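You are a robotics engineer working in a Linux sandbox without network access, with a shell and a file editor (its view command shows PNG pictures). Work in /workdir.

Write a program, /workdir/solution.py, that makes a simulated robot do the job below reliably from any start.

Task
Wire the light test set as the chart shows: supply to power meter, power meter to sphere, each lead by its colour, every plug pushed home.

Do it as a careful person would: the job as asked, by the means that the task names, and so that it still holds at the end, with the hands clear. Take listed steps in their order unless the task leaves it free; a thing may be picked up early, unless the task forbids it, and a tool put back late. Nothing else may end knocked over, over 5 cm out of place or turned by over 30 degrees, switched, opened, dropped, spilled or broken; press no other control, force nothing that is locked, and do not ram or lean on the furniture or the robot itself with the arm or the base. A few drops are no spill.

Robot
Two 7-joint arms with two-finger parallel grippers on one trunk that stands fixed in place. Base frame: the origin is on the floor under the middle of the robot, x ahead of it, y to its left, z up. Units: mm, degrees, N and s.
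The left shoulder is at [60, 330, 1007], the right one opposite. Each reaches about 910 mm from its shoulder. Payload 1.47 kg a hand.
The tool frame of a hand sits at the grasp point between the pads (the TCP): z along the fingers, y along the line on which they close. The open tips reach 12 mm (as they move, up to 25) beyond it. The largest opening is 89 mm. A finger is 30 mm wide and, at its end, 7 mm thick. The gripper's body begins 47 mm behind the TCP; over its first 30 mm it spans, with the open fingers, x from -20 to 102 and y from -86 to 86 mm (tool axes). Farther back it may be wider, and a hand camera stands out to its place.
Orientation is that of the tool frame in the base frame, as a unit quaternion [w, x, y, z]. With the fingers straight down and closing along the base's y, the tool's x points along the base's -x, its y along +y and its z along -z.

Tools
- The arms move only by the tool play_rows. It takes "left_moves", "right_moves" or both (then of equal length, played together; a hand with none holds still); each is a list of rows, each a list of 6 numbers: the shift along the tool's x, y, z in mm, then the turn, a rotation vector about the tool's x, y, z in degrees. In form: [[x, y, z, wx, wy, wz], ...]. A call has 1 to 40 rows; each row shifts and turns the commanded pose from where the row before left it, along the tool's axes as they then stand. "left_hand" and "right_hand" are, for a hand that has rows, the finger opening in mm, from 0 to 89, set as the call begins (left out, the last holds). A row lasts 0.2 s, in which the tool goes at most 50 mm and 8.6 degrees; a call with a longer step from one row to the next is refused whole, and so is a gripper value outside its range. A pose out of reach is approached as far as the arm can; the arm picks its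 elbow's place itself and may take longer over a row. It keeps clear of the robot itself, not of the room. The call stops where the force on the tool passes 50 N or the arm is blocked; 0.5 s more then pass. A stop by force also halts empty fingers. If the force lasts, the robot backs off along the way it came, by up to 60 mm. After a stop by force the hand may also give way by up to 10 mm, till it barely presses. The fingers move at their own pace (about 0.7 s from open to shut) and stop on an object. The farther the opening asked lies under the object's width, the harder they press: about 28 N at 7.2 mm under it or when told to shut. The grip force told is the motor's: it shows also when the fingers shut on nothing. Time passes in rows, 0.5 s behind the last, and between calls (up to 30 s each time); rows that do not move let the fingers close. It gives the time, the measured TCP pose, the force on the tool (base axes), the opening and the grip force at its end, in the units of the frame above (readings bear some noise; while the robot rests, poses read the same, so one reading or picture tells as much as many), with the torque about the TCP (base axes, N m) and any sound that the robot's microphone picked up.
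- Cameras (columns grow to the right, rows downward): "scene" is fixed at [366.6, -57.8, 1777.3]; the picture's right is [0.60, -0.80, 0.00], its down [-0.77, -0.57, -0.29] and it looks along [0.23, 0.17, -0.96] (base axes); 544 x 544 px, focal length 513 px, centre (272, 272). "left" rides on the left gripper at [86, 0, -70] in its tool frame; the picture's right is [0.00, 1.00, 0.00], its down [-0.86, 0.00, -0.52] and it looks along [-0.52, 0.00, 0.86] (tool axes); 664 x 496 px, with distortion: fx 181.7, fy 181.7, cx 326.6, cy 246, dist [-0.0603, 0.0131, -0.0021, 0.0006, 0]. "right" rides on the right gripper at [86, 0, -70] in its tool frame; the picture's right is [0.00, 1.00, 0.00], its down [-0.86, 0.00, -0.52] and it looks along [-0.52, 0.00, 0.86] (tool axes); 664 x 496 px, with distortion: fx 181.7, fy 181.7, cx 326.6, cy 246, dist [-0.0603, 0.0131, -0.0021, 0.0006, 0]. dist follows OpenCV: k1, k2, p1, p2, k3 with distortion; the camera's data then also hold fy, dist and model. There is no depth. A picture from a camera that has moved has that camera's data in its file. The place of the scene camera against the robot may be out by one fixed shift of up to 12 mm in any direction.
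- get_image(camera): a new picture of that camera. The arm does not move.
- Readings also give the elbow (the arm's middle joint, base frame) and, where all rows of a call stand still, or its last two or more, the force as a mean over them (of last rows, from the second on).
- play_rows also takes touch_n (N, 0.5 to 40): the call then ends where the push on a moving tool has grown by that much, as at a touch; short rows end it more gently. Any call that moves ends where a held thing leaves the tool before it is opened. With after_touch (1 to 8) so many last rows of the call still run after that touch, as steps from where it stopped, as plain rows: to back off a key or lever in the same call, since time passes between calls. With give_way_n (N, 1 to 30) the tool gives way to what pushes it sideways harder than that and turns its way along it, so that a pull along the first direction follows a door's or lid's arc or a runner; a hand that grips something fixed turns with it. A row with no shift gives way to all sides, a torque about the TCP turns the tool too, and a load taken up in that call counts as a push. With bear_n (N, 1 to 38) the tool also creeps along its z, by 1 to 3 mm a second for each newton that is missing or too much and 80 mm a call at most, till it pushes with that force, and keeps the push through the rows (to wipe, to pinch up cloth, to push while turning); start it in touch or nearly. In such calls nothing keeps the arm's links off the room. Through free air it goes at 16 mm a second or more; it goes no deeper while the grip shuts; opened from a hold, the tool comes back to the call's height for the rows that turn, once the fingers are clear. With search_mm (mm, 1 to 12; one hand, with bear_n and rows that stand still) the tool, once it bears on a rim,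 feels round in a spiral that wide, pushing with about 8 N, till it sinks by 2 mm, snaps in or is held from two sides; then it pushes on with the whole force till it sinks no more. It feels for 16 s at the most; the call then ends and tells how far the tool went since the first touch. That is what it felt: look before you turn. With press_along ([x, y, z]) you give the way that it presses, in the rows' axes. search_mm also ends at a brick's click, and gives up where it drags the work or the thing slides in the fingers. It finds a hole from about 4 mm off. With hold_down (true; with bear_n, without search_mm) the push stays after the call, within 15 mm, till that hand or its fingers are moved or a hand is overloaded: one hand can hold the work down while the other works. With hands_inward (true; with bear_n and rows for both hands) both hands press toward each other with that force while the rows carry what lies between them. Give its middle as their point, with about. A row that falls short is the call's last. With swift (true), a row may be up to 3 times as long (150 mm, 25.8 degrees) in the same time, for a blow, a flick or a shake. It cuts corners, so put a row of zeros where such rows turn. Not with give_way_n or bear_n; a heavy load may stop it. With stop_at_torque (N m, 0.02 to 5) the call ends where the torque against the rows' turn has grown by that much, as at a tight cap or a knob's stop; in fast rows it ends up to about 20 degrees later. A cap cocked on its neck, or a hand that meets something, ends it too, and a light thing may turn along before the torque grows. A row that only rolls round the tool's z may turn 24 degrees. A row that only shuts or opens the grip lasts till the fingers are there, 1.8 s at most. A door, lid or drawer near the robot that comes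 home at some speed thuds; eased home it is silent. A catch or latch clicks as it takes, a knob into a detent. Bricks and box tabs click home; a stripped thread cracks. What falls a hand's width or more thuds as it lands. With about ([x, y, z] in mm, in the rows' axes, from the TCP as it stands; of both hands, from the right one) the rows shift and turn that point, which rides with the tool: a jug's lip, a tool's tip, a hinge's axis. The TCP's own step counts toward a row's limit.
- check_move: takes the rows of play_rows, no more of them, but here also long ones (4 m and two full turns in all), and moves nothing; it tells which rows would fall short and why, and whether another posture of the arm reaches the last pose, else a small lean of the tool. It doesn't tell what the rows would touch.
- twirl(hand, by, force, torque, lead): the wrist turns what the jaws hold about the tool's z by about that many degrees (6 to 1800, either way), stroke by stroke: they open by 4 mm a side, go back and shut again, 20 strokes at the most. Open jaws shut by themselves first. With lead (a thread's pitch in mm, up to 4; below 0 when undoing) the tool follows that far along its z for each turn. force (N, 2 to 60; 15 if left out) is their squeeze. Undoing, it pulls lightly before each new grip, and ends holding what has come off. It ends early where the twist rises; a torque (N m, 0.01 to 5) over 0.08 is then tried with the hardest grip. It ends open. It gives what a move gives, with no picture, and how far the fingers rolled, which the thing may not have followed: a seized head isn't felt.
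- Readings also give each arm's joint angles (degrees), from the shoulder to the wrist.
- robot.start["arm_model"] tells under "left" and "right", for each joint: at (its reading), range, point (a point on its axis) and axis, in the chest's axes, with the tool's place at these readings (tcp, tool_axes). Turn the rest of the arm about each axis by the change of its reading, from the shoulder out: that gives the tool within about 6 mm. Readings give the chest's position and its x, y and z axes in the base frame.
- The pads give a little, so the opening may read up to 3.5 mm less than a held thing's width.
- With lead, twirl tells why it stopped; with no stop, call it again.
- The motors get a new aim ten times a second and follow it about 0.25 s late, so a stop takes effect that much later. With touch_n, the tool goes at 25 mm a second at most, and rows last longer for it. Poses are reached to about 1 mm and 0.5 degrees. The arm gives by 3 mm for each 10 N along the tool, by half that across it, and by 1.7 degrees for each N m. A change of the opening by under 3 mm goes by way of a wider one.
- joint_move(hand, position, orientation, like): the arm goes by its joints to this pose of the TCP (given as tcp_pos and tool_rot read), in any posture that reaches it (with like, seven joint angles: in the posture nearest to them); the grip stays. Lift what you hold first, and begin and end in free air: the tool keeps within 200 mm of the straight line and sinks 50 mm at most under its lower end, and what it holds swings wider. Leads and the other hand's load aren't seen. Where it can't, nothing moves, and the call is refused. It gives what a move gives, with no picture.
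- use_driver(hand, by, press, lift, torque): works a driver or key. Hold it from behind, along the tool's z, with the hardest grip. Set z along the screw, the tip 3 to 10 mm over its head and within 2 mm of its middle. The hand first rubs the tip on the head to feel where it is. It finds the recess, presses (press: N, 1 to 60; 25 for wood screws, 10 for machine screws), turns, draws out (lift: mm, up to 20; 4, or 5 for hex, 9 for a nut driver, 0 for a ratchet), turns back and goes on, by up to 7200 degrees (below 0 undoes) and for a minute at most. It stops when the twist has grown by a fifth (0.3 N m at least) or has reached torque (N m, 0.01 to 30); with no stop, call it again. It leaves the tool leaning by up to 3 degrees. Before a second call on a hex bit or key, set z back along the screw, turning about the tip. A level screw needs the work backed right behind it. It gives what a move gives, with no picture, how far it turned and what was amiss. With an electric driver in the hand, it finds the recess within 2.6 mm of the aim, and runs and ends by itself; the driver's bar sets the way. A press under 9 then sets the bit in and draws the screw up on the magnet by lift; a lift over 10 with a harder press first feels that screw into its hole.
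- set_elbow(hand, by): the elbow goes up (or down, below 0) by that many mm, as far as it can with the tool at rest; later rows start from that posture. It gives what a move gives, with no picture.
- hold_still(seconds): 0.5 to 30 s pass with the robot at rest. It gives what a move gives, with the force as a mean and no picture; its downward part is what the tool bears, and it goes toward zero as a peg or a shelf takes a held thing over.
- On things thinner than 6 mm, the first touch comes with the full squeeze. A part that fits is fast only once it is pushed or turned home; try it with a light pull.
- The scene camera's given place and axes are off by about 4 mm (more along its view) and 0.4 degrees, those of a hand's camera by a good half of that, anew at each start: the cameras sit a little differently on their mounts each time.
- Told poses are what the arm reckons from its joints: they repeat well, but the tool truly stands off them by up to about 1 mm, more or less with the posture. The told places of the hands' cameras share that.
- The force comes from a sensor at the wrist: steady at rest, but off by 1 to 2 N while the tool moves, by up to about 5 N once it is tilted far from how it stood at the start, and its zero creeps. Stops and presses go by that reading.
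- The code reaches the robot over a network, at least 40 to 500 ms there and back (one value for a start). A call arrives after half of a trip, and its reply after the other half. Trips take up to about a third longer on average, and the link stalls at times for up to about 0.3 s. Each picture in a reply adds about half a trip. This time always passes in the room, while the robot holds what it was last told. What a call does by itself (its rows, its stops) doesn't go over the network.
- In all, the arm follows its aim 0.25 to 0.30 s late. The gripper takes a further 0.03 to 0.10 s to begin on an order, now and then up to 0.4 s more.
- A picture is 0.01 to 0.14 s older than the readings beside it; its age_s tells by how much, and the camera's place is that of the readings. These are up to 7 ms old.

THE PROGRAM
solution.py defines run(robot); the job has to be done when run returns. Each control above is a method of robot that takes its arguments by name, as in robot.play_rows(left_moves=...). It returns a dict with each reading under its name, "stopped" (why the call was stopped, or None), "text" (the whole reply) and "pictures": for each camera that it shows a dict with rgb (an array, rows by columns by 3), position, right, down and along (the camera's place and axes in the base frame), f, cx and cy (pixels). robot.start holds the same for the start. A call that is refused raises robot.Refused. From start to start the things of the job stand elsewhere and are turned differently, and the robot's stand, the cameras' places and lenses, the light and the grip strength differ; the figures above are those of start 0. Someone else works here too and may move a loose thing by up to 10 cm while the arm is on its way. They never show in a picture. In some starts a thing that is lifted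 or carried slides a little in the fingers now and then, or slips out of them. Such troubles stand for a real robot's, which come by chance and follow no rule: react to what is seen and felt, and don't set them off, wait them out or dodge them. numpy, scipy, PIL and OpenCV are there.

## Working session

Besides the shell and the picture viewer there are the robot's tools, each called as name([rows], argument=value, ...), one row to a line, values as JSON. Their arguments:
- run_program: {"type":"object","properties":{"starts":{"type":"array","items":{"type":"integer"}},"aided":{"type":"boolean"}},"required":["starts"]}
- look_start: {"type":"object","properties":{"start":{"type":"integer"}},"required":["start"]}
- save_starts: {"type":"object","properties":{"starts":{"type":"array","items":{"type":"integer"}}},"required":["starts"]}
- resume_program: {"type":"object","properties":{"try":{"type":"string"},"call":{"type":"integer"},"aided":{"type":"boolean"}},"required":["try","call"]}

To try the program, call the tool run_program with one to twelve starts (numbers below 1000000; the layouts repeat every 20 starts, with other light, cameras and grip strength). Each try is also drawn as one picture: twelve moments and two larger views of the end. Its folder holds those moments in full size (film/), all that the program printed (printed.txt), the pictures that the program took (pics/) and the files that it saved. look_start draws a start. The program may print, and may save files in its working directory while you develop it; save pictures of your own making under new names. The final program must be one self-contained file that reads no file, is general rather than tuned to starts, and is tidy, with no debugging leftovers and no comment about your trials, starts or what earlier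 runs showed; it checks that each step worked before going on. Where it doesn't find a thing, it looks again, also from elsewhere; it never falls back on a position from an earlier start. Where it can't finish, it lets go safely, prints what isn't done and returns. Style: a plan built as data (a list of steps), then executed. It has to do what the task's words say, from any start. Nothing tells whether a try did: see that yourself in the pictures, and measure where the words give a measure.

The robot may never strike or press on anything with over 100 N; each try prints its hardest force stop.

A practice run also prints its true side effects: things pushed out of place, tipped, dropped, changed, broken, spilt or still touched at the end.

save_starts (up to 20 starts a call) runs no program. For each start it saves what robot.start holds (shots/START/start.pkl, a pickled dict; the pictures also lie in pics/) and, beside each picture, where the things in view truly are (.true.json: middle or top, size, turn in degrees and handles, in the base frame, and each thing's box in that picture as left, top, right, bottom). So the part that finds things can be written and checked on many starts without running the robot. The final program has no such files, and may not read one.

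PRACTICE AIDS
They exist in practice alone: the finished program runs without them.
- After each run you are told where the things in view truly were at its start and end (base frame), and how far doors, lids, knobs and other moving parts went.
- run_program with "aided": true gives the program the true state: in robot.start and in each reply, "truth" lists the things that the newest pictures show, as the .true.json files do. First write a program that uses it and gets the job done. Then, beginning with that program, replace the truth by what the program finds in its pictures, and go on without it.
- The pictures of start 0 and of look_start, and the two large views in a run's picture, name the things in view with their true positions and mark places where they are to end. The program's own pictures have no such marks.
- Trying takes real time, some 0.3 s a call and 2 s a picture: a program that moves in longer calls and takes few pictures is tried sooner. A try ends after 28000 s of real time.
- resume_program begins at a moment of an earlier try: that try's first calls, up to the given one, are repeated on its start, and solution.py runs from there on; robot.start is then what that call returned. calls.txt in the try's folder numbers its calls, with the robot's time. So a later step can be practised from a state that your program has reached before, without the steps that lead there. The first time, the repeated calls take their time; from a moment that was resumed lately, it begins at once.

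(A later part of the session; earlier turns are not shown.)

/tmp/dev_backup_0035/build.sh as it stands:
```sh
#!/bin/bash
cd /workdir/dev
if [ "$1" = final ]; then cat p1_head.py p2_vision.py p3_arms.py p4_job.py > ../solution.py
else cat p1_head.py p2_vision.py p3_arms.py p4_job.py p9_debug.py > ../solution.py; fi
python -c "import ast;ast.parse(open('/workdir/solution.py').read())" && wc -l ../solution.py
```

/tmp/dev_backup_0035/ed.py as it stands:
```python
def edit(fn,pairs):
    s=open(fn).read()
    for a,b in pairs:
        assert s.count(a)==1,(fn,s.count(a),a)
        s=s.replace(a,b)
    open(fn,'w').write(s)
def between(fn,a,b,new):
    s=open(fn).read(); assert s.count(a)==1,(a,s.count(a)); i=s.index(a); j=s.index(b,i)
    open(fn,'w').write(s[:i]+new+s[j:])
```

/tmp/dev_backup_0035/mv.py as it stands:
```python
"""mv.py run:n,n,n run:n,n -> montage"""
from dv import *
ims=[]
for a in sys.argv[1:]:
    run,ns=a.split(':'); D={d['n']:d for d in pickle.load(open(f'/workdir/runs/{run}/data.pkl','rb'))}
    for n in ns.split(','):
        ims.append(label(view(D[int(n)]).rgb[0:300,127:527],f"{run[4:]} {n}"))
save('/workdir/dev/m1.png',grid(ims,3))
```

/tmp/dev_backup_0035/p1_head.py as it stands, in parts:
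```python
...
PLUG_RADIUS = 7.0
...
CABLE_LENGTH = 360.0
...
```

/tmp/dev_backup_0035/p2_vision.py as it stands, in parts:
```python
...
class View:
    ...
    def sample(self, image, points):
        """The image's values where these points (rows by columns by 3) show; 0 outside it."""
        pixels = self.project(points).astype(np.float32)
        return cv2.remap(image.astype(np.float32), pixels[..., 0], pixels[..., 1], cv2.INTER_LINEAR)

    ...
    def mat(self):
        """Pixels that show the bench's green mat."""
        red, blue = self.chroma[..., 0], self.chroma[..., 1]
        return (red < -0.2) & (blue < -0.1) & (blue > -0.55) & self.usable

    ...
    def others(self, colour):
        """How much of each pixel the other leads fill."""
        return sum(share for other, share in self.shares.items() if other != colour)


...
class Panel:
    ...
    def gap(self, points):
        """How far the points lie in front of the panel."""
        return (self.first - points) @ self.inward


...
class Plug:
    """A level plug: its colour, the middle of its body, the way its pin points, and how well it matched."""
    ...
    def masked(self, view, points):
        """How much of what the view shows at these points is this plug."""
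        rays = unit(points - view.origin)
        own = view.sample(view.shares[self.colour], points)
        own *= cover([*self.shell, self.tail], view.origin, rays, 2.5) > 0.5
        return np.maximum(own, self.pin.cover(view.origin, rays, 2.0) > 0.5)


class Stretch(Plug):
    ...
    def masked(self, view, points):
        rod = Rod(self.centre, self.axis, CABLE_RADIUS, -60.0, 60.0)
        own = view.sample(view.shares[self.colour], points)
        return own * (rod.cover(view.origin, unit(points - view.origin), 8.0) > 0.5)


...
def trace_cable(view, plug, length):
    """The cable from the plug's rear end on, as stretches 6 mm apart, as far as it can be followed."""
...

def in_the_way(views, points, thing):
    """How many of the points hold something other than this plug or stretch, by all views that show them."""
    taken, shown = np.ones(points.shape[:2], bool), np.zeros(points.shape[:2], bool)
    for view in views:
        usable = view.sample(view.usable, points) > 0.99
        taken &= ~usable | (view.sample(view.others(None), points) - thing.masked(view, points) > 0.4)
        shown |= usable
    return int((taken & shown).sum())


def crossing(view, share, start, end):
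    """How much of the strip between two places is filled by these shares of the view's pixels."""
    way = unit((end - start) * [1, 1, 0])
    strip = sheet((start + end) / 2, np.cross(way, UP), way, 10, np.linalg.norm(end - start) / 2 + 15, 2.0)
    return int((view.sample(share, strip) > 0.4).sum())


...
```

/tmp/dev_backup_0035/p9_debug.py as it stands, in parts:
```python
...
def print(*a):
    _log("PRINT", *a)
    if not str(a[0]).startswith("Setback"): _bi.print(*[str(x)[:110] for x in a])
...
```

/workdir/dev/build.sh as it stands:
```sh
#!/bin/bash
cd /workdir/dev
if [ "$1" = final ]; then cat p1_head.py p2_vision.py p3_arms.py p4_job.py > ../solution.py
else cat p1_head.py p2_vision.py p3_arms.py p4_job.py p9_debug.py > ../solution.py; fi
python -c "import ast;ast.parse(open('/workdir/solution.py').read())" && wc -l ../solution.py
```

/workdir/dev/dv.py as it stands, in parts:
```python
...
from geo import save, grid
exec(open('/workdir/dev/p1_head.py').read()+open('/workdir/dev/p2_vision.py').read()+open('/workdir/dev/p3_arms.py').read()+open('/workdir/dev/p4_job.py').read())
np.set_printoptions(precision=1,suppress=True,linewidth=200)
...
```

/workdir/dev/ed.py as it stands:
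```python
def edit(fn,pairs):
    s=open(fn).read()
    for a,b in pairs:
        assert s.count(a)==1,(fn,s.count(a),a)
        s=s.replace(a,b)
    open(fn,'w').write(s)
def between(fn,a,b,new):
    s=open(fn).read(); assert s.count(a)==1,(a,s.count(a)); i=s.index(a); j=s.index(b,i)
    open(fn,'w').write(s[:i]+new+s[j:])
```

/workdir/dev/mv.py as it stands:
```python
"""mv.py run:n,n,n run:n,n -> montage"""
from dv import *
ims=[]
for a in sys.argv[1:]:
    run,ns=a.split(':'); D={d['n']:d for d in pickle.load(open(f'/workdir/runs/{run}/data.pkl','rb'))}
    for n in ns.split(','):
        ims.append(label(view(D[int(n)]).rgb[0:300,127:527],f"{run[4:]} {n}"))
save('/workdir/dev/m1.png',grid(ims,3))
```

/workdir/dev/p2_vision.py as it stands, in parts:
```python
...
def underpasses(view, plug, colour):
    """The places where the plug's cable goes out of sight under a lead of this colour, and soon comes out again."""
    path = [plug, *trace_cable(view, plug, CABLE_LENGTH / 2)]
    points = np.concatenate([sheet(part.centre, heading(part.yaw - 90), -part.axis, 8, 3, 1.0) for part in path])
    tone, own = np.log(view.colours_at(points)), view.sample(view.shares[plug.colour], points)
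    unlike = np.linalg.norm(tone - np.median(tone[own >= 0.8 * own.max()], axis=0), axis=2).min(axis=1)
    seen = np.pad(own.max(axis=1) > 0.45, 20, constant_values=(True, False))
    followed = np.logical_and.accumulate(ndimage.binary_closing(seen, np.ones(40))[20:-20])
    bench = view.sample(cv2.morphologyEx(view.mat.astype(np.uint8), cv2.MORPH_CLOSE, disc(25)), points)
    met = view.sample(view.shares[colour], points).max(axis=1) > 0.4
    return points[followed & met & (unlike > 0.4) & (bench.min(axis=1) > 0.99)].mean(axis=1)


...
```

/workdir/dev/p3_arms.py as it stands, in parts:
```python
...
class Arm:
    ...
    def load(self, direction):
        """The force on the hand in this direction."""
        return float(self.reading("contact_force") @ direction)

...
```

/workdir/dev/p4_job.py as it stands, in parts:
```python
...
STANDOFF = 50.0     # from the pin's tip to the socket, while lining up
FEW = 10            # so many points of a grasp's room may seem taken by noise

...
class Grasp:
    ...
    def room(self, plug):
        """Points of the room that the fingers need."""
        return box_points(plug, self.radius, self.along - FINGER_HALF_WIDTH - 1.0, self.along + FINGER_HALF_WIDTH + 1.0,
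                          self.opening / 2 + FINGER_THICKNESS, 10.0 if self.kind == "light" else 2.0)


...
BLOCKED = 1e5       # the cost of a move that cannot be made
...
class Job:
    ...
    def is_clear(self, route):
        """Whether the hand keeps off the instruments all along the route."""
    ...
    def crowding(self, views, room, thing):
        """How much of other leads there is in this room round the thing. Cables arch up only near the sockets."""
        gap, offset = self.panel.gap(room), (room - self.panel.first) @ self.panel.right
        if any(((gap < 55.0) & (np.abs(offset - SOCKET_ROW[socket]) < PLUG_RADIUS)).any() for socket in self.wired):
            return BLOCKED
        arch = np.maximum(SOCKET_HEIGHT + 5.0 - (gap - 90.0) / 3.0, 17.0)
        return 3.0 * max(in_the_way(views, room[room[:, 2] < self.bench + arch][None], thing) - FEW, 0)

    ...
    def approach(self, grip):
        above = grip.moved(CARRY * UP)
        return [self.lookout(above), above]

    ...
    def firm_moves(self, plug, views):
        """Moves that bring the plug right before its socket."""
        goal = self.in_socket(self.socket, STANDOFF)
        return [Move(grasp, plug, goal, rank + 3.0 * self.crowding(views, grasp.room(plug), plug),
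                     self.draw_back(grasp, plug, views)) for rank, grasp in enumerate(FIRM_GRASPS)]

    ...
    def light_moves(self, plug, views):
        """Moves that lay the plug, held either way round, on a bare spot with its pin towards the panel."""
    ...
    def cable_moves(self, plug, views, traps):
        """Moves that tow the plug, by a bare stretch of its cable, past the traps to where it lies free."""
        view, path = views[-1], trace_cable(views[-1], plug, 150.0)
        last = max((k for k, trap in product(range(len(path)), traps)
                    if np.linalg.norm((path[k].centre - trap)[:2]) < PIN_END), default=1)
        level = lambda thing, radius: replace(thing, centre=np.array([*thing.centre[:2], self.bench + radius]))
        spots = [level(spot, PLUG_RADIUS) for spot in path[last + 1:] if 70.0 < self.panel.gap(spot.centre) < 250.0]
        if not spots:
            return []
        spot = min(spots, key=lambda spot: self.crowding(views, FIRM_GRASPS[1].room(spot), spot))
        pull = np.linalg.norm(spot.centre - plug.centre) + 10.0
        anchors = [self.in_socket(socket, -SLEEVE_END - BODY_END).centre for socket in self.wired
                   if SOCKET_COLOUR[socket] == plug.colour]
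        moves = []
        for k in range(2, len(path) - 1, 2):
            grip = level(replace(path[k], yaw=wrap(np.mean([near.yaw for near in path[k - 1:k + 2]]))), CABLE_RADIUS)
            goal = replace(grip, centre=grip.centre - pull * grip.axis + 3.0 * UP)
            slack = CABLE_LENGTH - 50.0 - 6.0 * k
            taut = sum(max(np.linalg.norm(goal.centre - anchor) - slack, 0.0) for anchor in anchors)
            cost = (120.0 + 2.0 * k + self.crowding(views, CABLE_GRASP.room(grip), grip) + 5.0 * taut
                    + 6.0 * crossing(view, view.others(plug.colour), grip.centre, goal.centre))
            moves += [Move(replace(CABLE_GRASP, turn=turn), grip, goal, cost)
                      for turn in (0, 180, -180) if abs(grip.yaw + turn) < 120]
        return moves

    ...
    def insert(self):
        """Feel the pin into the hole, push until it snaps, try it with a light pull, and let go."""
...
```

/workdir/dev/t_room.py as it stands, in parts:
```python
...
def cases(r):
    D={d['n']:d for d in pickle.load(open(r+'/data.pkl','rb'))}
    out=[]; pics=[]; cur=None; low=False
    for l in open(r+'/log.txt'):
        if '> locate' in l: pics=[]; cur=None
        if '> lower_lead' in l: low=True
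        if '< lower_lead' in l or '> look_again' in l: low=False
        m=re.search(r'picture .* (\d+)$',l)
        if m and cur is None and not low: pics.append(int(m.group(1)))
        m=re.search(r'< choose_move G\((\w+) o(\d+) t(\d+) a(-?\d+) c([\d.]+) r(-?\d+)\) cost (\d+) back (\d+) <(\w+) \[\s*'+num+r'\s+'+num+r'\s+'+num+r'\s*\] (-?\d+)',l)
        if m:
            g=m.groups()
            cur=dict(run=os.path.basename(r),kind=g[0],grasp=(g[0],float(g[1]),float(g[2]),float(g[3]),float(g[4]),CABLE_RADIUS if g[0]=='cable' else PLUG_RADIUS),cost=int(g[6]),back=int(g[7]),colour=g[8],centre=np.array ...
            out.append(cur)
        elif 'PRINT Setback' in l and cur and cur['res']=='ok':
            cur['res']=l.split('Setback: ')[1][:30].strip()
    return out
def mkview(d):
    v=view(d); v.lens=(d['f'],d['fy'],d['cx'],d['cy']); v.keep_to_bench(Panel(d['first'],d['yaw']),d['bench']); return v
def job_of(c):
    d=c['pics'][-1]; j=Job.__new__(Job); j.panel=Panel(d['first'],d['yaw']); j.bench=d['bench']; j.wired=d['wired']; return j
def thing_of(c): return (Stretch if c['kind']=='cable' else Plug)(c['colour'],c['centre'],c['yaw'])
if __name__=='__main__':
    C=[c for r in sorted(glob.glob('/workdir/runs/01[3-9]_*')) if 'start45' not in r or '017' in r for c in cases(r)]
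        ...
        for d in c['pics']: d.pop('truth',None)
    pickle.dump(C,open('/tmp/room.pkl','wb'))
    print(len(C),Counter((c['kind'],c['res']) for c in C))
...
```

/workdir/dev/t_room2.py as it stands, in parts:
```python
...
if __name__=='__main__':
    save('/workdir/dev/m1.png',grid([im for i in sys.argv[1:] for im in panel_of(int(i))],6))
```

```bash
cd /workdir/dev && cat > /tmp/e3.py <<'EOF'
import sys; sys.path.insert(0,'/workdir/dev')
from ed import *
between('p2_vision.py',"def in_the_way(","def crossing(",'''def in_the_way(views, points, thing):
    """How many of the points hold something besides the thing: a view shows another lead there, and none the mat."""
    taken, free = np.zeros((2, *points.shape[:2]), bool)
    for view in views:
        filled = view.sample(view.others(None), points)
        taken |= filled - thing.masked(view, points) > 0.4
        free |= (filled <= 0.4) & (view.sample(view.usable, points) > 0.99)
    return int((taken & ~free).sum())


''')
edit('p4_job.py',[("FEW = 10            #","FEW = 15            #")])
EOF
python /tmp/e3.py; cat > t_room5.py <<'EOF'
from t_room import *
C=pickle.load(open('/tmp/room.pkl','rb'))
def one(i):
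    c=C[i]
    if c['kind']=='cable':
        # the plug is the last look_again result
        txt=open(f"/workdir/runs/{c['run']}/log.txt").read(); k=txt.index(f"}} {c['pics'][-1]['n']}\n")
        m=list(re.finditer(r'< look_again \[<(\w+) \[\s*'+num+r'\s+'+num+r'\s+'+num+r'\s*\] (-?\d+)',txt[:k]))[-1].groups()
        plug=Plug(m[0],np.array(m[1:4],float),float(m[4]))
    else: plug=thing_of(c)
    j=job_of(c); V=[mkview(d) for d in c['pics']]; j.socket=c['pics'][-1]['socket']; j.tried=[]
    traps=j.traps(V[:-2],plug,j.socket)
    lifts=[replace(l,cost=l.cost+400*bool(traps)) for l in j.firm_moves(plug,V)+j.light_moves(plug,V)]
    ms=[m for m in sorted(lifts+j.cable_moves(plug,V,traps),key=lambda m:m.cost)]
    best={}
    for m in ms:
        if m.grasp.kind not in best and m.cost<BLOCKED and j.is_clear([*j.approach(m.grip),m.grip,*m.route]): best[m.grasp.kind]=m
    return f"{i} {c['run'][4:]} was {c['kind']} {c['cost']} {c['res'][:24]:24s} now "+' '.join(f"{k} {m.cost:.0f}{'b' if m.back else ''}" for k,m in best.items())
if __name__=='__main__':
    for l in Pool(2).map(one,[i for i,c in enumerate(C) if len(c['pics'])>=4 and c['run'][:3]!='013']): print(l)
EOF
time python t_room5.py
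```

```text
92 start22 was light 101 ok                       now light 104 cable 128 firm 434
93 start22 was firm 29 the fingers did not come now cable 124 light 572b firm 971b
94 start22 was light 113 the fingers shut to 2.9  now cable 124 light 440b firm 782b
95 start22 was cable 124 ok                       now cable 124 light 284b firm 494b
100 start22 was cable 124 ok                       now cable 124 light 2282b firm 4886b
105 start23 was firm 65 ok                       now firm 29 light 80 cable 132
108 start23 was firm 8 the fingers did not come now cable 124 light 1214 firm 1763
109 start23 was light 80 a finger came down on so now cable 124 light 1172 firm 1790
110 start23 was cable 132 ok                       now cable 132 light 944 firm 1793
112 start23 was light 104 ok                       now cable 128 light 140 firm 650
125 start25 was cable 124 ok                       now cable 124 light 650b firm 1880b
126 start25 was light 80 ok                       now light 80 cable 212 firm 1271
131 start25 was cable 128 ok                       now cable 128 light 158 firm 2495
156 start32 was cable 124 ok                       now cable 124 light 1640b firm 3329b
161 start33 was light 110 the fingers shut to 2.8  now cable 124 light 578b firm 737b
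162 start33 was cable 124 ok                       now cable 124 light 908b firm 1325b
183 start38 was firm 6 the right arm was stoppe now light 2028b firm 2901b
184 start38 was firm 1 the fingers did not come now cable 152 light 558 firm 2391
185 start38 was cable 152 ok                       now cable 152 light 714 firm 2571
187 start38 was firm 0 the left arm was stopped now cable 296 firm 400 light 480
188 start38 was firm 0 the right arm was stoppe now cable 128 light 1304b firm 2850b
189 start38 was light 80 the right arm was stoppe now cable 128 light 792b firm 958b
190 start38 was light 80 the right arm was stoppe now cable 288 firm 400 light 480
191 start38 was cable 124 ok                       now cable 124 light 806 firm 1658
192 start38 was firm 0 ok                       now firm 0 light 80 cable 259
199 start47 was cable 136 ok                       now cable 136 light 2624b firm 5705b
208 start36 was light 80 ok                       now light 80 cable 124 firm 2603
209 start36 was light 80 ok                       now cable 132 light 146 firm 596
217 start38 was light 80 ok                       now cable 124 light 368b
219 start38 was light 80 ok                       now light 80 cable 124 firm 1964
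222 start40 was light 80 ok                       now light 80 firm 701 cable 703
226 start40 was firm 47 ok                       now firm 2 light 80 cable 136
246 start52 was cable 124 ok                       now cable 124 light 1700b firm 3608b
251 start53 was firm 0 the fingers did not come now cable 124 light 440b firm 771b
252 start53 was light 80 the left arm was stopped now cable 124 light 890b firm 1223b
257 start53 was light 134 the right arm was stoppe now cable 144 light 1262 firm 2706
258 start53 was firm 108 the right arm was stoppe now cable 128 light 896 firm 1735b
259 start53 was firm 0 the fingers did not come now light 512b cable 545 firm 791b
261 start53 was cable 136 ok                       now cable 136 light 1310 firm 2348
262 start53 was firm 6 ok                       now firm 0 light 80 cable 124
289 start62 was light 98 ok                       now light 80 cable 128 firm 380
290 start62 was firm 7 the fingers did not come now cable 124 light 524b firm 881b
291 start62 was light 98 the fingers shut to 2.8  now cable 124 light 338b firm 629b
292 start62 was cable 124 ok                       now cable 124 light 302b firm 654b
301 start63 was firm 2 ok                       now firm 1 light 80 cable 132
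304 start63 was firm 8 the fingers did not come now cable 124 light 1448 firm 2006
305 start63 was light 80 a finger came down on so now cable 124 light 1418 firm 2042
306 start63 was cable 132 ok                       now cable 132 light 1022 firm 1862
308 start63 was cable 128 ok                       now cable 128 light 248 firm 1037
321 start65 was cable 124 ok                       now cable 124 light 590b firm 1718b
322 start65 was light 80 ok                       now light 80 cable 188 firm 1163
327 start65 was cable 128 ok                       now light 116 cable 128 firm 2378
344 start67 was cable 136 ok                       now cable 136 light 2474b firm 5443b
357 start69 was cable 136 ok                       now cable 136 light 6110b firm 11401b
366 start70 was cable 124 ok                       now cable 124 light 1970b firm 4436b
383 start45 was cable 124 ok                       now cable 124 light 776b firm 2096b
384 start45 was light 80 ok                       now light 80 cable 227 firm 1298
389 start45 was cable 128 ok                       now cable 128 light 158 firm 2558
398 start72 was cable 124 ok                       now cable 124 light 1640b firm 3410b
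403 start73 was firm 1 the fingers did not come now cable 124 light 350b firm 448b
404 start73 was light 80 the fingers shut to 2.9  now cable 124 light 272b firm 350b
405 start73 was cable 124 ok                       now cable 124 light 1490b firm 2465b
414 start74 was cable 124 ok                       now cable 124 light 2816b firm 6362b
419 start74 was cable 156 ok                       now cable 156 light 8250b firm 15627b
436 start76 was light 80 ok                       now light 80 cable 124 firm 2249
437 start76 was firm 74 ok                       now cable 132 light 140 firm 377
453 start78 was light 98 the fingers shut to 0.0  now cable 124 light 560b firm 800b
454 start78 was cable 124 ok                       now cable 124 light 458b
455 start78 was firm 0 ok                       now firm 0 light 80 cable 124
456 start78 was cable 124 ok                       now cable 124 light 602 firm 3368
461 start79 was firm 62 the fingers did not come now cable 124 light 152 firm 467
462 start79 was cable 124 ok                       now cable 124 light 230 firm 530
real	0m43.554s
user	1m22.947s
sys	0m2.366s
```

```bash
cd /workdir/dev && python - <<'EOF'
from ed import *
edit('p4_job.py',[("return 3.0 * max(in_the_way(","return 2.0 * max(in_the_way(")])
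EOF
python mv.py 014_start38:181,184,190 015_start53:259,262,268
```

```text
(no output)
```

View /workdir/dev/m1.png

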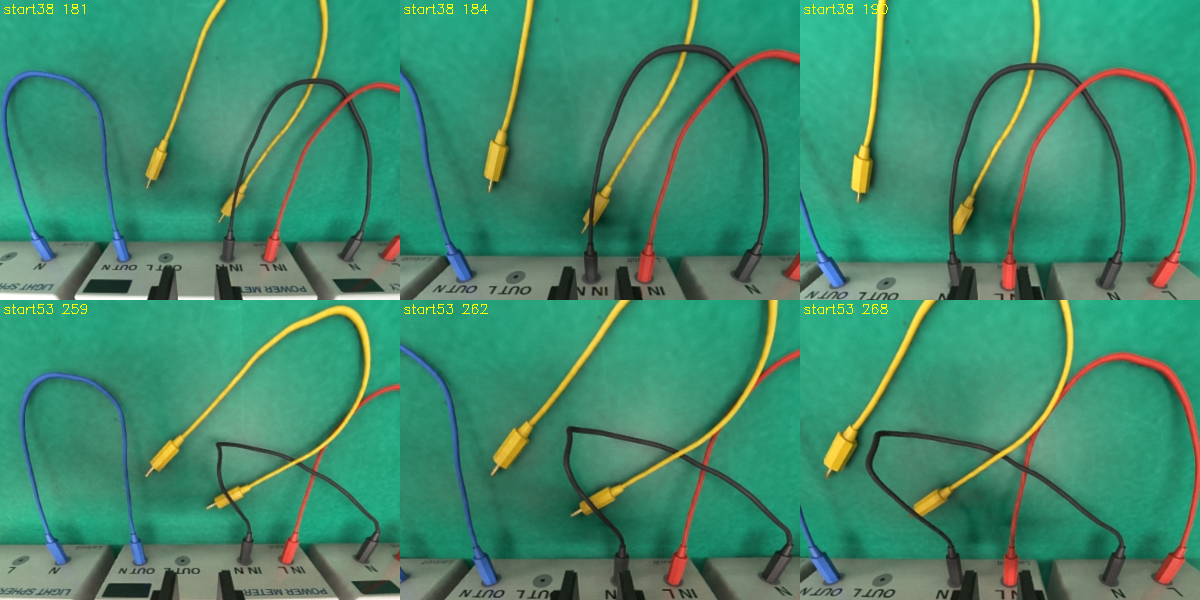

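```bash
cd /workdir/dev && python - <<'EOF'
from ed import *
edit('p4_job.py',[("trace_cable(views[-1], plug, 150.0)","trace_cable(views[-1], plug, CABLE_LENGTH / 2 if traps else 150.0)"),
("""        spots = [level(spot, PLUG_RADIUS) for spot in path[last + 1:] if 70.0 < self.panel.gap(spot.centre) < 250.0]
""","""        spots = [level(spot, PLUG_RADIUS) for spot in path[last + 1:] or path[-1:]
                 if 70.0 < self.panel.gap(spot.centre) < 250.0]
""")])
EOF
sed -i 's/for k,m in best.items())/+(f" k-pull {np.linalg.norm(m.goal.centre-m.thing.centre):.0f}" if k=="cable" else "") for k,m in best.items())/' t_room5.py; python t_room5.py | grep -E 'start(38|53|78|58|47|67|69|74) '
```

```text
183 start38 was firm 6 the right arm was stoppe now cable 262 k-pull 170 light 1512b firm 2070b
184 start38 was firm 1 the fingers did not come now cable 152 k-pull 149 light 532 firm 1728
185 start38 was cable 152 ok                       now cable 152 k-pull 143 light 636 firm 1848
187 start38 was firm 0 the left arm was stopped now cable 296 k-pull 84 firm 400 light 480
188 start38 was firm 0 the right arm was stoppe now cable 128 k-pull 60 light 896b firm 1902b
189 start38 was light 80 the right arm was stoppe now cable 128 k-pull 72 light 688b firm 772b
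190 start38 was light 80 the right arm was stoppe now cable 288 k-pull 90 firm 400 light 480
191 start38 was cable 124 ok                       now cable 124 k-pull 54 light 564 firm 1106
192 start38 was firm 0 ok                       now firm 0 light 80 cable 259 k-pull 155
199 start47 was cable 136 ok                       now cable 136 k-pull 84 light 1776b firm 3806b
217 start38 was light 80 ok                       now cable 124 k-pull 54 light 272b
219 start38 was light 80 ok                       now light 80 cable 124 k-pull 54 firm 1310
251 start53 was firm 0 the fingers did not come now cable 124 k-pull 54 light 320b firm 516b
252 start53 was light 80 the left arm was stopped now cable 124 k-pull 54 light 620b firm 818b
257 start53 was light 134 the right arm was stoppe now cable 144 k-pull 102 light 868 firm 1806
258 start53 was firm 108 the right arm was stoppe now cable 128 k-pull 60 light 624 firm 1159b
259 start53 was firm 0 the fingers did not come now light 368b cable 444 k-pull 170 firm 530b
261 start53 was cable 136 ok                       now cable 136 k-pull 76 light 900 firm 1568
262 start53 was firm 6 ok                       now firm 0 light 80 cable 124 k-pull 54
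344 start67 was cable 136 ok                       now cable 136 k-pull 84 light 1676b firm 3631b
357 start69 was cable 136 ok                       now cable 136 k-pull 78 light 4100b firm 7603b
414 start74 was cable 124 ok                       now cable 124 k-pull 54 light 1904b firm 4244b
419 start74 was cable 156 ok                       now cable 156 k-pull 150 light 5660b firm 10554b
453 start78 was light 98 the fingers shut to 0.0  now cable 124 k-pull 54 light 400b firm 536b
454 start78 was cable 124 ok                       now cable 124 k-pull 54 light 332b
455 start78 was firm 0 ok                       now firm 0 light 80 cable 124 k-pull 54
456 start78 was cable 124 ok                       now cable 124 k-pull 54 light 428 firm 2246
```

```bash
cd /workdir/dev && python - <<'EOF'
from ed import *
edit('p4_job.py',[("CABLE_LENGTH / 2 if traps else 150.0)","CABLE_LENGTH / 2)")])
EOF
./build.sh
```

```text
1420 ../solution.py
```

run_program(starts=[82,83,93,98,99,87,80,89,94,85,96,113])

```text
start 82: the program ran to its end; ended at 471 s after 257 calls; force stops 0; side effects: none; picture: runs/018_start82/film.png
truly, at the start (base frame, mm): red lead middle [420.0, 31.0, 742.0]; red plug middle [544.0, 39.0, 747.0], turned -110.0 degrees; red plug middle [508.0, -58.0, 747.0], turned -108.0 degrees; black lead middle [480.0, -58.0, 743.0]; black plug middle [600.0, -28.0, 747.0], turned -100.0 degrees; black plug middle [584.0, -127.0, 747.0], turned -100.0 degrees; yellow lead middle [481.0, -184.0, 742.0]; yellow plug middle [605.0, -185.0, 747.0], turned -114.0 degrees; yellow plug middle [564.0, -277.0, 747.0], turned -114.0 degrees; blue lead middle [457.0, -462.0, 742.0]; blue plug middle [544.0, -373.0, 747.0], turned -68.0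 degrees; blue plug middle [581.0, -466.0, 747.0], turned -68.0 degrees
truly, at the end (base frame, mm): red lead middle [544.0, 31.0, 760.0]; red plug middle [652.0, 110.0, 780.0], turned -90.0 degrees; red plug middle [652.0, -55.0, 780.0], turned -90.0 degrees; black lead middle [543.0, -31.0, 760.0]; black plug middle [652.0, 50.0, 780.0], turned -90.0 degrees; black plug middle [652.0, -110.0, 780.0], turned -90.0 degrees; yellow lead middle [551.0, -300.0, 761.0]; yellow plug middle [652.0, -190.0, 780.0], turned -90.0 degrees; yellow plug middle [652.0, -410.0, 780.0], turned -90.0 degrees; blue lead middle [540.0, -299.0, 759.0]; blue plug middle [652.0, -245.0, 780.0], turned -90.0 degrees; blue plug middle [652.0, -350.0, 780.0], turned -90.0 degrees
All four leads are wired as the chart shows.

start 83: the program ran to its end; ended at 462 s after 242 calls; force stops 0; side effects: none; picture: runs/018_start83/film.png
truly, at the start (base frame, mm): red lead middle [470.0, 212.0, 742.0]; red plug middle [592.0, 240.0, 747.0], turned -101.0 degrees; red plug middle [573.0, 142.0, 747.0], turned -101.0 degrees; black lead middle [425.0, 37.0, 742.0]; black plug middle [532.0, 100.0, 747.0], turned -83.0 degrees; black plug middle [544.0, 1.0, 747.0], turned -83.0 degrees; yellow lead middle [462.0, -188.0, 742.0]; yellow plug middle [566.0, -119.0, 747.0], turned -80.0 degrees; yellow plug middle [583.0, -218.0, 747.0], turned -80.0 degrees; blue lead middle [448.0, -341.0, 742.0]; blue plug middle [560.0, -286.0, 747.0], turned -88.0 degrees; blue plug middle [564.0, -386.0, 747.0], turned -88.0 degrees
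truly, at the end (base frame, mm): red lead middle [544.0, 127.0, 761.0]; red plug middle [652.0, 210.0, 780.0], turned -90.0 degrees; red plug middle [652.0, 45.0, 780.0], turned -90.0 degrees; black lead middle [544.0, 75.0, 760.0]; black plug middle [652.0, 150.0, 780.0], turned -90.0 degrees; black plug middle [652.0, -10.0, 780.0], turned -90.0 degrees; yellow lead middle [551.0, -199.0, 761.0]; yellow plug middle [652.0, -90.0, 780.0], turned -90.0 degrees; yellow plug middle [652.0, -310.0, 780.0], turned -90.0 degrees; blue lead middle [541.0, -201.0, 759.0]; blue plug middle [652.0, -145.0, 780.0], turned -90.0 degrees; blue plug middle [652.0, -250.0, 780.0], turned -90.0 degrees
All four leads are wired as the chart shows.

start 93: the program ran to its end; ended at 434 s after 237 calls; force stops 0; side effects: none; picture: runs/018_start93/film.png
truly, at the start (base frame, mm): red lead middle [464.0, 206.0, 742.0]; red plug middle [586.0, 233.0, 747.0], turned -102.0 degrees; red plug middle [566.0, 135.0, 747.0], turned -102.0 degrees; black lead middle [479.0, 11.0, 742.0]; black plug middle [596.0, 55.0, 747.0], turned -93.0 degrees; black plug middle [590.0, -45.0, 747.0], turned -93.0 degrees; yellow lead middle [442.0, -27.0, 743.0]; yellow plug middle [561.0, 6.0, 747.0], turned -98.0 degrees; yellow plug middle [548.0, -93.0, 747.0], turned -97.0 degrees; blue lead middle [488.0, -311.0, 742.0]; blue plug middle [595.0, -248.0, 747.0], turned -83.0 degrees; blue plug middle [607.0, -347.0, 747.0], turned -83.0 degrees
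truly, at the end (base frame, mm): red lead middle [544.0, 127.0, 760.0]; red plug middle [652.0, 210.0, 780.0], turned -90.0 degrees; red plug middle [652.0, 45.0, 780.0], turned -90.0 degrees; black lead middle [544.0, 64.0, 760.0]; black plug middle [652.0, 150.0, 780.0], turned -90.0 degrees; black plug middle [652.0, -10.0, 780.0], turned -90.0 degrees; yellow lead middle [550.0, -198.0, 763.0]; yellow plug middle [652.0, -90.0, 780.0], turned -90.0 degrees; yellow plug middle [652.0, -310.0, 780.0], turned -91.0 degrees; blue lead middle [544.0, -209.0, 761.0]; blue plug middle [652.0, -145.0, 780.0], turned -90.0 degrees; blue plug middle [652.0, -250.0, 780.0], turned -90.0 degrees
All four leads are wired as the chart shows.

start 98: the program ran to its end; ended at 591 s after 280 calls; force stops 0; side effects: none; picture: runs/018_start98/film.png
truly, at the start (base frame, mm): red lead middle [506.0, 162.0, 742.0]; red plug middle [620.0, 213.0, 747.0], turned -90.0 degrees; red plug middle [620.0, 113.0, 747.0], turned -90.0 degrees; black lead middle [447.0, 62.0, 744.0]; black plug middle [572.0, 57.0, 747.0], turned -116.0 degrees; black plug middle [525.0, -35.0, 747.0], turned -117.0 degrees; yellow lead middle [483.0, -47.0, 742.0]; yellow plug middle [605.0, -56.0, 747.0], turned -119.0 degrees; yellow plug middle [560.0, -145.0, 747.0], turned -119.0 degrees; blue lead middle [398.0, -273.0, 742.0]; blue plug middle [522.0, -272.0, 747.0], turned -114.0 degrees; blue plug middle [482.0, -364.0, 747.0], turned -114.0 degrees
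truly, at the end (base frame, mm): red lead middle [544.0, 78.0, 760.0]; red plug middle [652.0, 160.0, 780.0], turned -90.0 degrees; red plug middle [652.0, -5.0, 780.0], turned -90.0 degrees; black lead middle [544.0, 18.0, 760.0]; black plug middle [652.0, 100.0, 780.0], turned -90.0 degrees; black plug middle [652.0, -60.0, 780.0], turned -90.0 degrees; yellow lead middle [551.0, -250.0, 759.0]; yellow plug middle [652.0, -140.0, 780.0], turned -90.0 degrees; yellow plug middle [652.0, -360.0, 780.0], turned -90.0 degrees; blue lead middle [540.0, -244.0, 760.0]; blue plug middle [652.0, -195.0, 780.0], turned -90.0 degrees; blue plug middle [652.0, -300.0, 780.0], turned -90.0 degrees
All four leads are wired as the chart shows.

start 99: the program ran to its end; ended at 437 s after 237 calls; force stops 0; side effects: none; picture: runs/018_start99/film.png
truly, at the start (base frame, mm): red lead middle [321.0, 150.0, 742.0]; red plug middle [403.0, 244.0, 747.0], turned -64.0 degrees; red plug middle [445.0, 153.0, 747.0], turned -66.0 degrees; black lead middle [419.0, 145.0, 743.0]; black plug middle [543.0, 165.0, 747.0], turned -103.0 degrees; black plug middle [517.0, 69.0, 747.0], turned -106.0 degrees; yellow lead middle [383.0, -43.0, 742.0]; yellow plug middle [496.0, 7.0, 747.0], turned -90.0 degrees; yellow plug middle [496.0, -93.0, 747.0], turned -90.0 degrees; blue lead middle [392.0, -272.0, 742.0]; blue plug middle [483.0, -187.0, 747.0], turned -71.0 degrees; blue plug middle [515.0, -281.0, 747.0], turned -71.0 degrees
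truly, at the end (base frame, mm): red lead middle [494.0, 231.0, 760.0]; red plug middle [602.0, 310.0, 780.0], turned -90.0 degrees; red plug middle [602.0, 145.0, 780.0], turned -91.0 degrees; black lead middle [493.0, 169.0, 760.0]; black plug middle [602.0, 250.0, 780.0], turned -90.0 degrees; black plug middle [602.0, 90.0, 780.0], turned -90.0 degrees; yellow lead middle [501.0, -99.0, 761.0]; yellow plug middle [602.0, 10.0, 780.0], turned -90.0 degrees; yellow plug middle [602.0, -210.0, 780.0], turned -90.0 degrees; blue lead middle [491.0, -102.0, 759.0]; blue plug middle [602.0, -45.0, 780.0], turned -90.0 degrees; blue plug middle [602.0, -150.0, 780.0], turned -90.0 degrees
All four leads are wired as the chart shows.

start 87: the program ran to its end; ended at 512 s after 237 calls; force stops 0; side effects: none; picture: runs/018_start87/film.png
truly, at the start (base frame, mm): red lead middle [399.0, 157.0, 742.0]; red plug middle [521.0, 182.0, 747.0], turned -102.0 degrees; red plug middle [500.0, 85.0, 747.0], turned -102.0 degrees; black lead middle [490.0, -127.0, 743.0]; black plug middle [607.0, -84.0, 747.0], turned -93.0 degrees; black plug middle [601.0, -184.0, 747.0], turned -94.0 degrees; yellow lead middle [438.0, -190.0, 743.0]; yellow plug middle [552.0, -134.0, 747.0], turned -86.0 degrees; yellow plug middle [550.0, -235.0, 747.0], turned -87.0 degrees; blue lead middle [410.0, -283.0, 743.0]; blue plug middle [529.0, -305.0, 747.0], turned -124.0 degrees; blue plug middle [480.0, -389.0, 747.0], turned -124.0 degrees
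truly, at the end (base frame, mm): red lead middle [544.0, 76.0, 760.0]; red plug middle [652.0, 160.0, 780.0], turned -90.0 degrees; red plug middle [652.0, -5.0, 780.0], turned -90.0 degrees; black lead middle [543.0, 21.0, 760.0]; black plug middle [652.0, 100.0, 780.0], turned -90.0 degrees; black plug middle [652.0, -60.0, 780.0], turned -91.0 degrees; yellow lead middle [551.0, -250.0, 759.0]; yellow plug middle [652.0, -140.0, 780.0], turned -90.0 degrees; yellow plug middle [652.0, -360.0, 780.0], turned -91.0 degrees; blue lead middle [540.0, -244.0, 760.0]; blue plug middle [652.0, -195.0, 780.0], turned -90.0 degrees; blue plug middle [652.0, -300.0, 780.0], turned -90.0 degrees
All four leads are wired as the chart shows.

start 80: the program ran to its end; ended at 443 s after 212 calls; force stops 0; side effects: none; picture: runs/018_start80/film.png
truly, at the start (base frame, mm): red lead middle [397.0, 124.0, 739.0]; red plug middle [491.0, 205.0, 747.0], turned -73.0 degrees; red plug middle [519.0, 109.0, 747.0], turned -73.0 degrees; black lead middle [509.0, 59.0, 745.0]; black plug middle [600.0, 137.0, 747.0], turned -71.0 degrees; black plug middle [632.0, 42.0, 747.0], turned -71.0 degrees; yellow lead middle [502.0, -46.0, 742.0]; yellow plug middle [620.0, -8.0, 747.0], turned -96.0 degrees; yellow plug middle [610.0, -107.0, 747.0], turned -96.0 degrees; blue lead middle [445.0, -261.0, 742.0]; blue plug middle [554.0, -201.0, 747.0], turned -85.0 degrees; blue plug middle [563.0, -301.0, 747.0], turned -85.0 degrees
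truly, at the end (base frame, mm): red lead middle [596.0, 188.0, 760.0]; red plug middle [702.0, 260.0, 780.0], turned -90.0 degrees; red plug middle [702.0, 95.0, 780.0], turned -89.0 degrees; black lead middle [595.0, 124.0, 760.0]; black plug middle [702.0, 200.0, 780.0], turned -90.0 degrees; black plug middle [702.0, 40.0, 780.0], turned -90.0 degrees; yellow lead middle [601.0, -149.0, 760.0]; yellow plug middle [702.0, -40.0, 780.0], turned -90.0 degrees; yellow plug middle [702.0, -260.0, 780.0], turned -90.0 degrees; blue lead middle [591.0, -156.0, 760.0]; blue plug middle [702.0, -95.0, 780.0], turned -90.0 degrees; blue plug middle [702.0, -200.0, 780.0], turned -90.0 degrees
All four leads are wired as the chart shows.

start 89: the program ran to its end; ended at 473 s after 240 calls; force stops 0; side effects: none; picture: runs/018_start89/film.png
truly, at the start (base frame, mm): red lead middle [310.0, 292.0, 742.0]; red plug middle [415.0, 360.0, 747.0], turned -81.0 degrees; red plug middle [431.0, 261.0, 747.0], turned -81.0 degrees; black lead middle [393.0, 84.0, 742.0]; black plug middle [498.0, 150.0, 747.0], turned -82.0 degrees; black plug middle [513.0, 51.0, 747.0], turned -82.0 degrees; yellow lead middle [382.0, -71.0, 742.0]; yellow plug middle [479.0, 7.0, 747.0], turned -75.0 degrees; yellow plug middle [505.0, -90.0, 747.0], turned -75.0 degrees; blue lead middle [283.0, -91.0, 743.0]; blue plug middle [404.0, -59.0, 747.0], turned -96.0 degrees; blue plug middle [388.0, -154.0, 747.0], turned -98.0 degrees
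truly, at the end (base frame, mm): red lead middle [444.0, 226.0, 759.0]; red plug middle [552.0, 310.0, 780.0], turned -90.0 degrees; red plug middle [552.0, 145.0, 780.0], turned -90.0 degrees; black lead middle [443.0, 171.0, 761.0]; black plug middle [552.0, 250.0, 780.0], turned -90.0 degrees; black plug middle [552.0, 90.0, 780.0], turned -90.0 degrees; yellow lead middle [451.0, -100.0, 762.0]; yellow plug middle [552.0, 10.0, 780.0], turned -90.0 degrees; yellow plug middle [552.0, -210.0, 780.0], turned -90.0 degrees; blue lead middle [441.0, -102.0, 759.0]; blue plug middle [552.0, -45.0, 780.0], turned -90.0 degrees; blue plug middle [552.0, -150.0, 780.0], turned -90.0 degrees
All four leads are wired as the chart shows.

start 94: the program ran to its end; ended at 527 s after 261 calls; force stops 0; side effects: none; picture: runs/018_start94/film.png
truly, at the start (base frame, mm): red lead middle [473.0, 96.0, 742.0]; red plug middle [561.0, 184.0, 747.0], turned -69.0 degrees; red plug middle [597.0, 90.0, 747.0], turned -69.0 degrees; black lead middle [423.0, -39.0, 742.0]; black plug middle [535.0, 14.0, 747.0], turned -88.0 degrees; black plug middle [538.0, -86.0, 747.0], turned -88.0 degrees; yellow lead middle [473.0, -250.0, 744.0]; yellow plug middle [543.0, -148.0, 747.0], turned -58.0 degrees; yellow plug middle [597.0, -233.0, 747.0], turned -58.0 degrees; blue lead middle [477.0, -330.0, 742.0]; blue plug middle [599.0, -353.0, 747.0], turned -125.0 degrees; blue plug middle [542.0, -436.0, 747.0], turned -125.0 degrees
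truly, at the end (base frame, mm): red lead middle [544.0, 79.0, 760.0]; red plug middle [652.0, 160.0, 780.0], turned -90.0 degrees; red plug middle [652.0, -5.0, 780.0], turned -90.0 degrees; black lead middle [543.0, 22.0, 760.0]; black plug middle [652.0, 100.0, 780.0], turned -90.0 degrees; black plug middle [652.0, -60.0, 780.0], turned -91.0 degrees; yellow lead middle [552.0, -248.0, 759.0]; yellow plug middle [652.0, -140.0, 780.0], turned -90.0 degrees; yellow plug middle [652.0, -360.0, 780.0], turned -90.0 degrees; blue lead middle [541.0, -251.0, 759.0]; blue plug middle [652.0, -195.0, 780.0], turned -90.0 degrees; blue plug middle [652.0, -300.0, 780.0], turned -90.0 degrees
All four leads are wired as the chart shows.

start 85: the program ran to its end; ended at 557 s after 284 calls; force stops 0; side effects: none; picture: runs/018_start85/film.png
truly, at the start (base frame, mm): red lead middle [401.0, 114.0, 742.0]; red plug middle [511.0, 172.0, 747.0], turned -86.0 degrees; red plug middle [518.0, 72.0, 747.0], turned -86.0 degrees; black lead middle [364.0, -49.0, 743.0]; black plug middle [470.0, 15.0, 747.0], turned -82.0 degrees; black plug middle [483.0, -84.0, 747.0], turned -82.0 degrees; yellow lead middle [397.0, -115.0, 742.0]; yellow plug middle [520.0, -133.0, 747.0], turned -122.0 degrees; yellow plug middle [467.0, -218.0, 747.0], turned -122.0 degrees; blue lead middle [405.0, -377.0, 742.0]; blue plug middle [514.0, -316.0, 747.0], turned -85.0 degrees; blue plug middle [523.0, -416.0, 747.0], turned -85.0 degrees
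truly, at the end (base frame, mm): red lead middle [494.0, 79.0, 760.0]; red plug middle [602.0, 160.0, 780.0], turned -90.0 degrees; red plug middle [602.0, -5.0, 780.0], turned -90.0 degrees; black lead middle [493.0, 22.0, 760.0]; black plug middle [602.0, 100.0, 780.0], turned -90.0 degrees; black plug middle [602.0, -60.0, 780.0], turned -90.0 degrees; yellow lead middle [502.0, -251.0, 759.0]; yellow plug middle [602.0, -140.0, 780.0], turned -90.0 degrees; yellow plug middle [602.0, -360.0, 780.0], turned -90.0 degrees; blue lead middle [491.0, -257.0, 760.0]; blue plug middle [602.0, -195.0, 780.0], turned -90.0 degrees; blue plug middle [602.0, -300.0, 780.0], turned -90.0 degrees
All four leads are wired as the chart shows.

start 96: the program ran to its end; ended at 628 s after 276 calls; force stops 0; side effects: none; picture: runs/018_start96/film.png
truly, at the start (base frame, mm): red lead middle [488.0, 290.0, 742.0]; red plug middle [603.0, 334.0, 747.0], turned -92.0 degrees; red plug middle [599.0, 262.0, 747.0], turned -76.0 degrees; black lead middle [536.0, 180.0, 742.0]; black plug middle [661.0, 182.0, 747.0], turned -113.0 degrees; black plug middle [621.0, 91.0, 747.0], turned -113.0 degrees; yellow lead middle [480.0, 45.0, 742.0]; yellow plug middle [603.0, 28.0, 747.0], turned -122.0 degrees; yellow plug middle [550.0, -57.0, 747.0], turned -122.0 degrees; blue lead middle [490.0, -248.0, 742.0]; blue plug middle [587.0, -171.0, 747.0], turned -75.0 degrees; blue plug middle [613.0, -268.0, 747.0], turned -75.0 degrees
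truly, at the end (base frame, mm): red lead middle [594.0, 228.0, 760.0]; red plug middle [702.0, 310.0, 780.0], turned -90.0 degrees; red plug middle [702.0, 145.0, 780.0], turned -90.0 degrees; black lead middle [594.0, 167.0, 760.0]; black plug middle [702.0, 250.0, 780.0], turned -90.0 degrees; black plug middle [702.0, 90.0, 780.0], turned -90.0 degrees; yellow lead middle [607.0, -87.0, 762.0]; yellow plug middle [702.0, 10.0, 780.0], turned -90.0 degrees; yellow plug middle [702.0, -210.0, 780.0], turned -90.0 degrees; blue lead middle [593.0, -115.0, 758.0]; blue plug middle [702.0, -45.0, 780.0], turned -90.0 degrees; blue plug middle [702.0, -150.0, 780.0], turned -89.0 degrees
All four leads are wired as the chart shows.

start 113: the program ran to its end; ended at 448 s after 236 calls; force stops 0; side effects: none; picture: runs/018_start113/film.png
truly, at the start (base frame, mm): red lead middle [464.0, 206.0, 742.0]; red plug middle [586.0, 233.0, 747.0], turned -102.0 degrees; red plug middle [566.0, 135.0, 747.0], turned -102.0 degrees; black lead middle [479.0, 11.0, 742.0]; black plug middle [596.0, 55.0, 747.0], turned -93.0 degrees; black plug middle [590.0, -45.0, 747.0], turned -93.0 degrees; yellow lead middle [442.0, -27.0, 743.0]; yellow plug middle [561.0, 6.0, 747.0], turned -98.0 degrees; yellow plug middle [548.0, -93.0, 747.0], turned -98.0 degrees; blue lead middle [488.0, -311.0, 742.0]; blue plug middle [595.0, -248.0, 747.0], turned -83.0 degrees; blue plug middle [607.0, -347.0, 747.0], turned -83.0 degrees
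truly, at the end (base frame, mm): red lead middle [544.0, 126.0, 760.0]; red plug middle [652.0, 210.0, 780.0], turned -90.0 degrees; red plug middle [652.0, 45.0, 780.0], turned -90.0 degrees; black lead middle [544.0, 62.0, 759.0]; black plug middle [652.0, 150.0, 780.0], turned -90.0 degrees; black plug middle [652.0, -10.0, 780.0], turned -90.0 degrees; yellow lead middle [550.0, -200.0, 763.0]; yellow plug middle [652.0, -90.0, 780.0], turned -90.0 degrees; yellow plug middle [652.0, -310.0, 780.0], turned -90.0 degrees; blue lead middle [545.0, -210.0, 762.0]; blue plug middle [652.0, -145.0, 780.0], turned -90.0 degrees; blue plug middle [652.0, -250.0, 780.0], turned -90.0 degrees
All four leads are wired as the chart shows.
```

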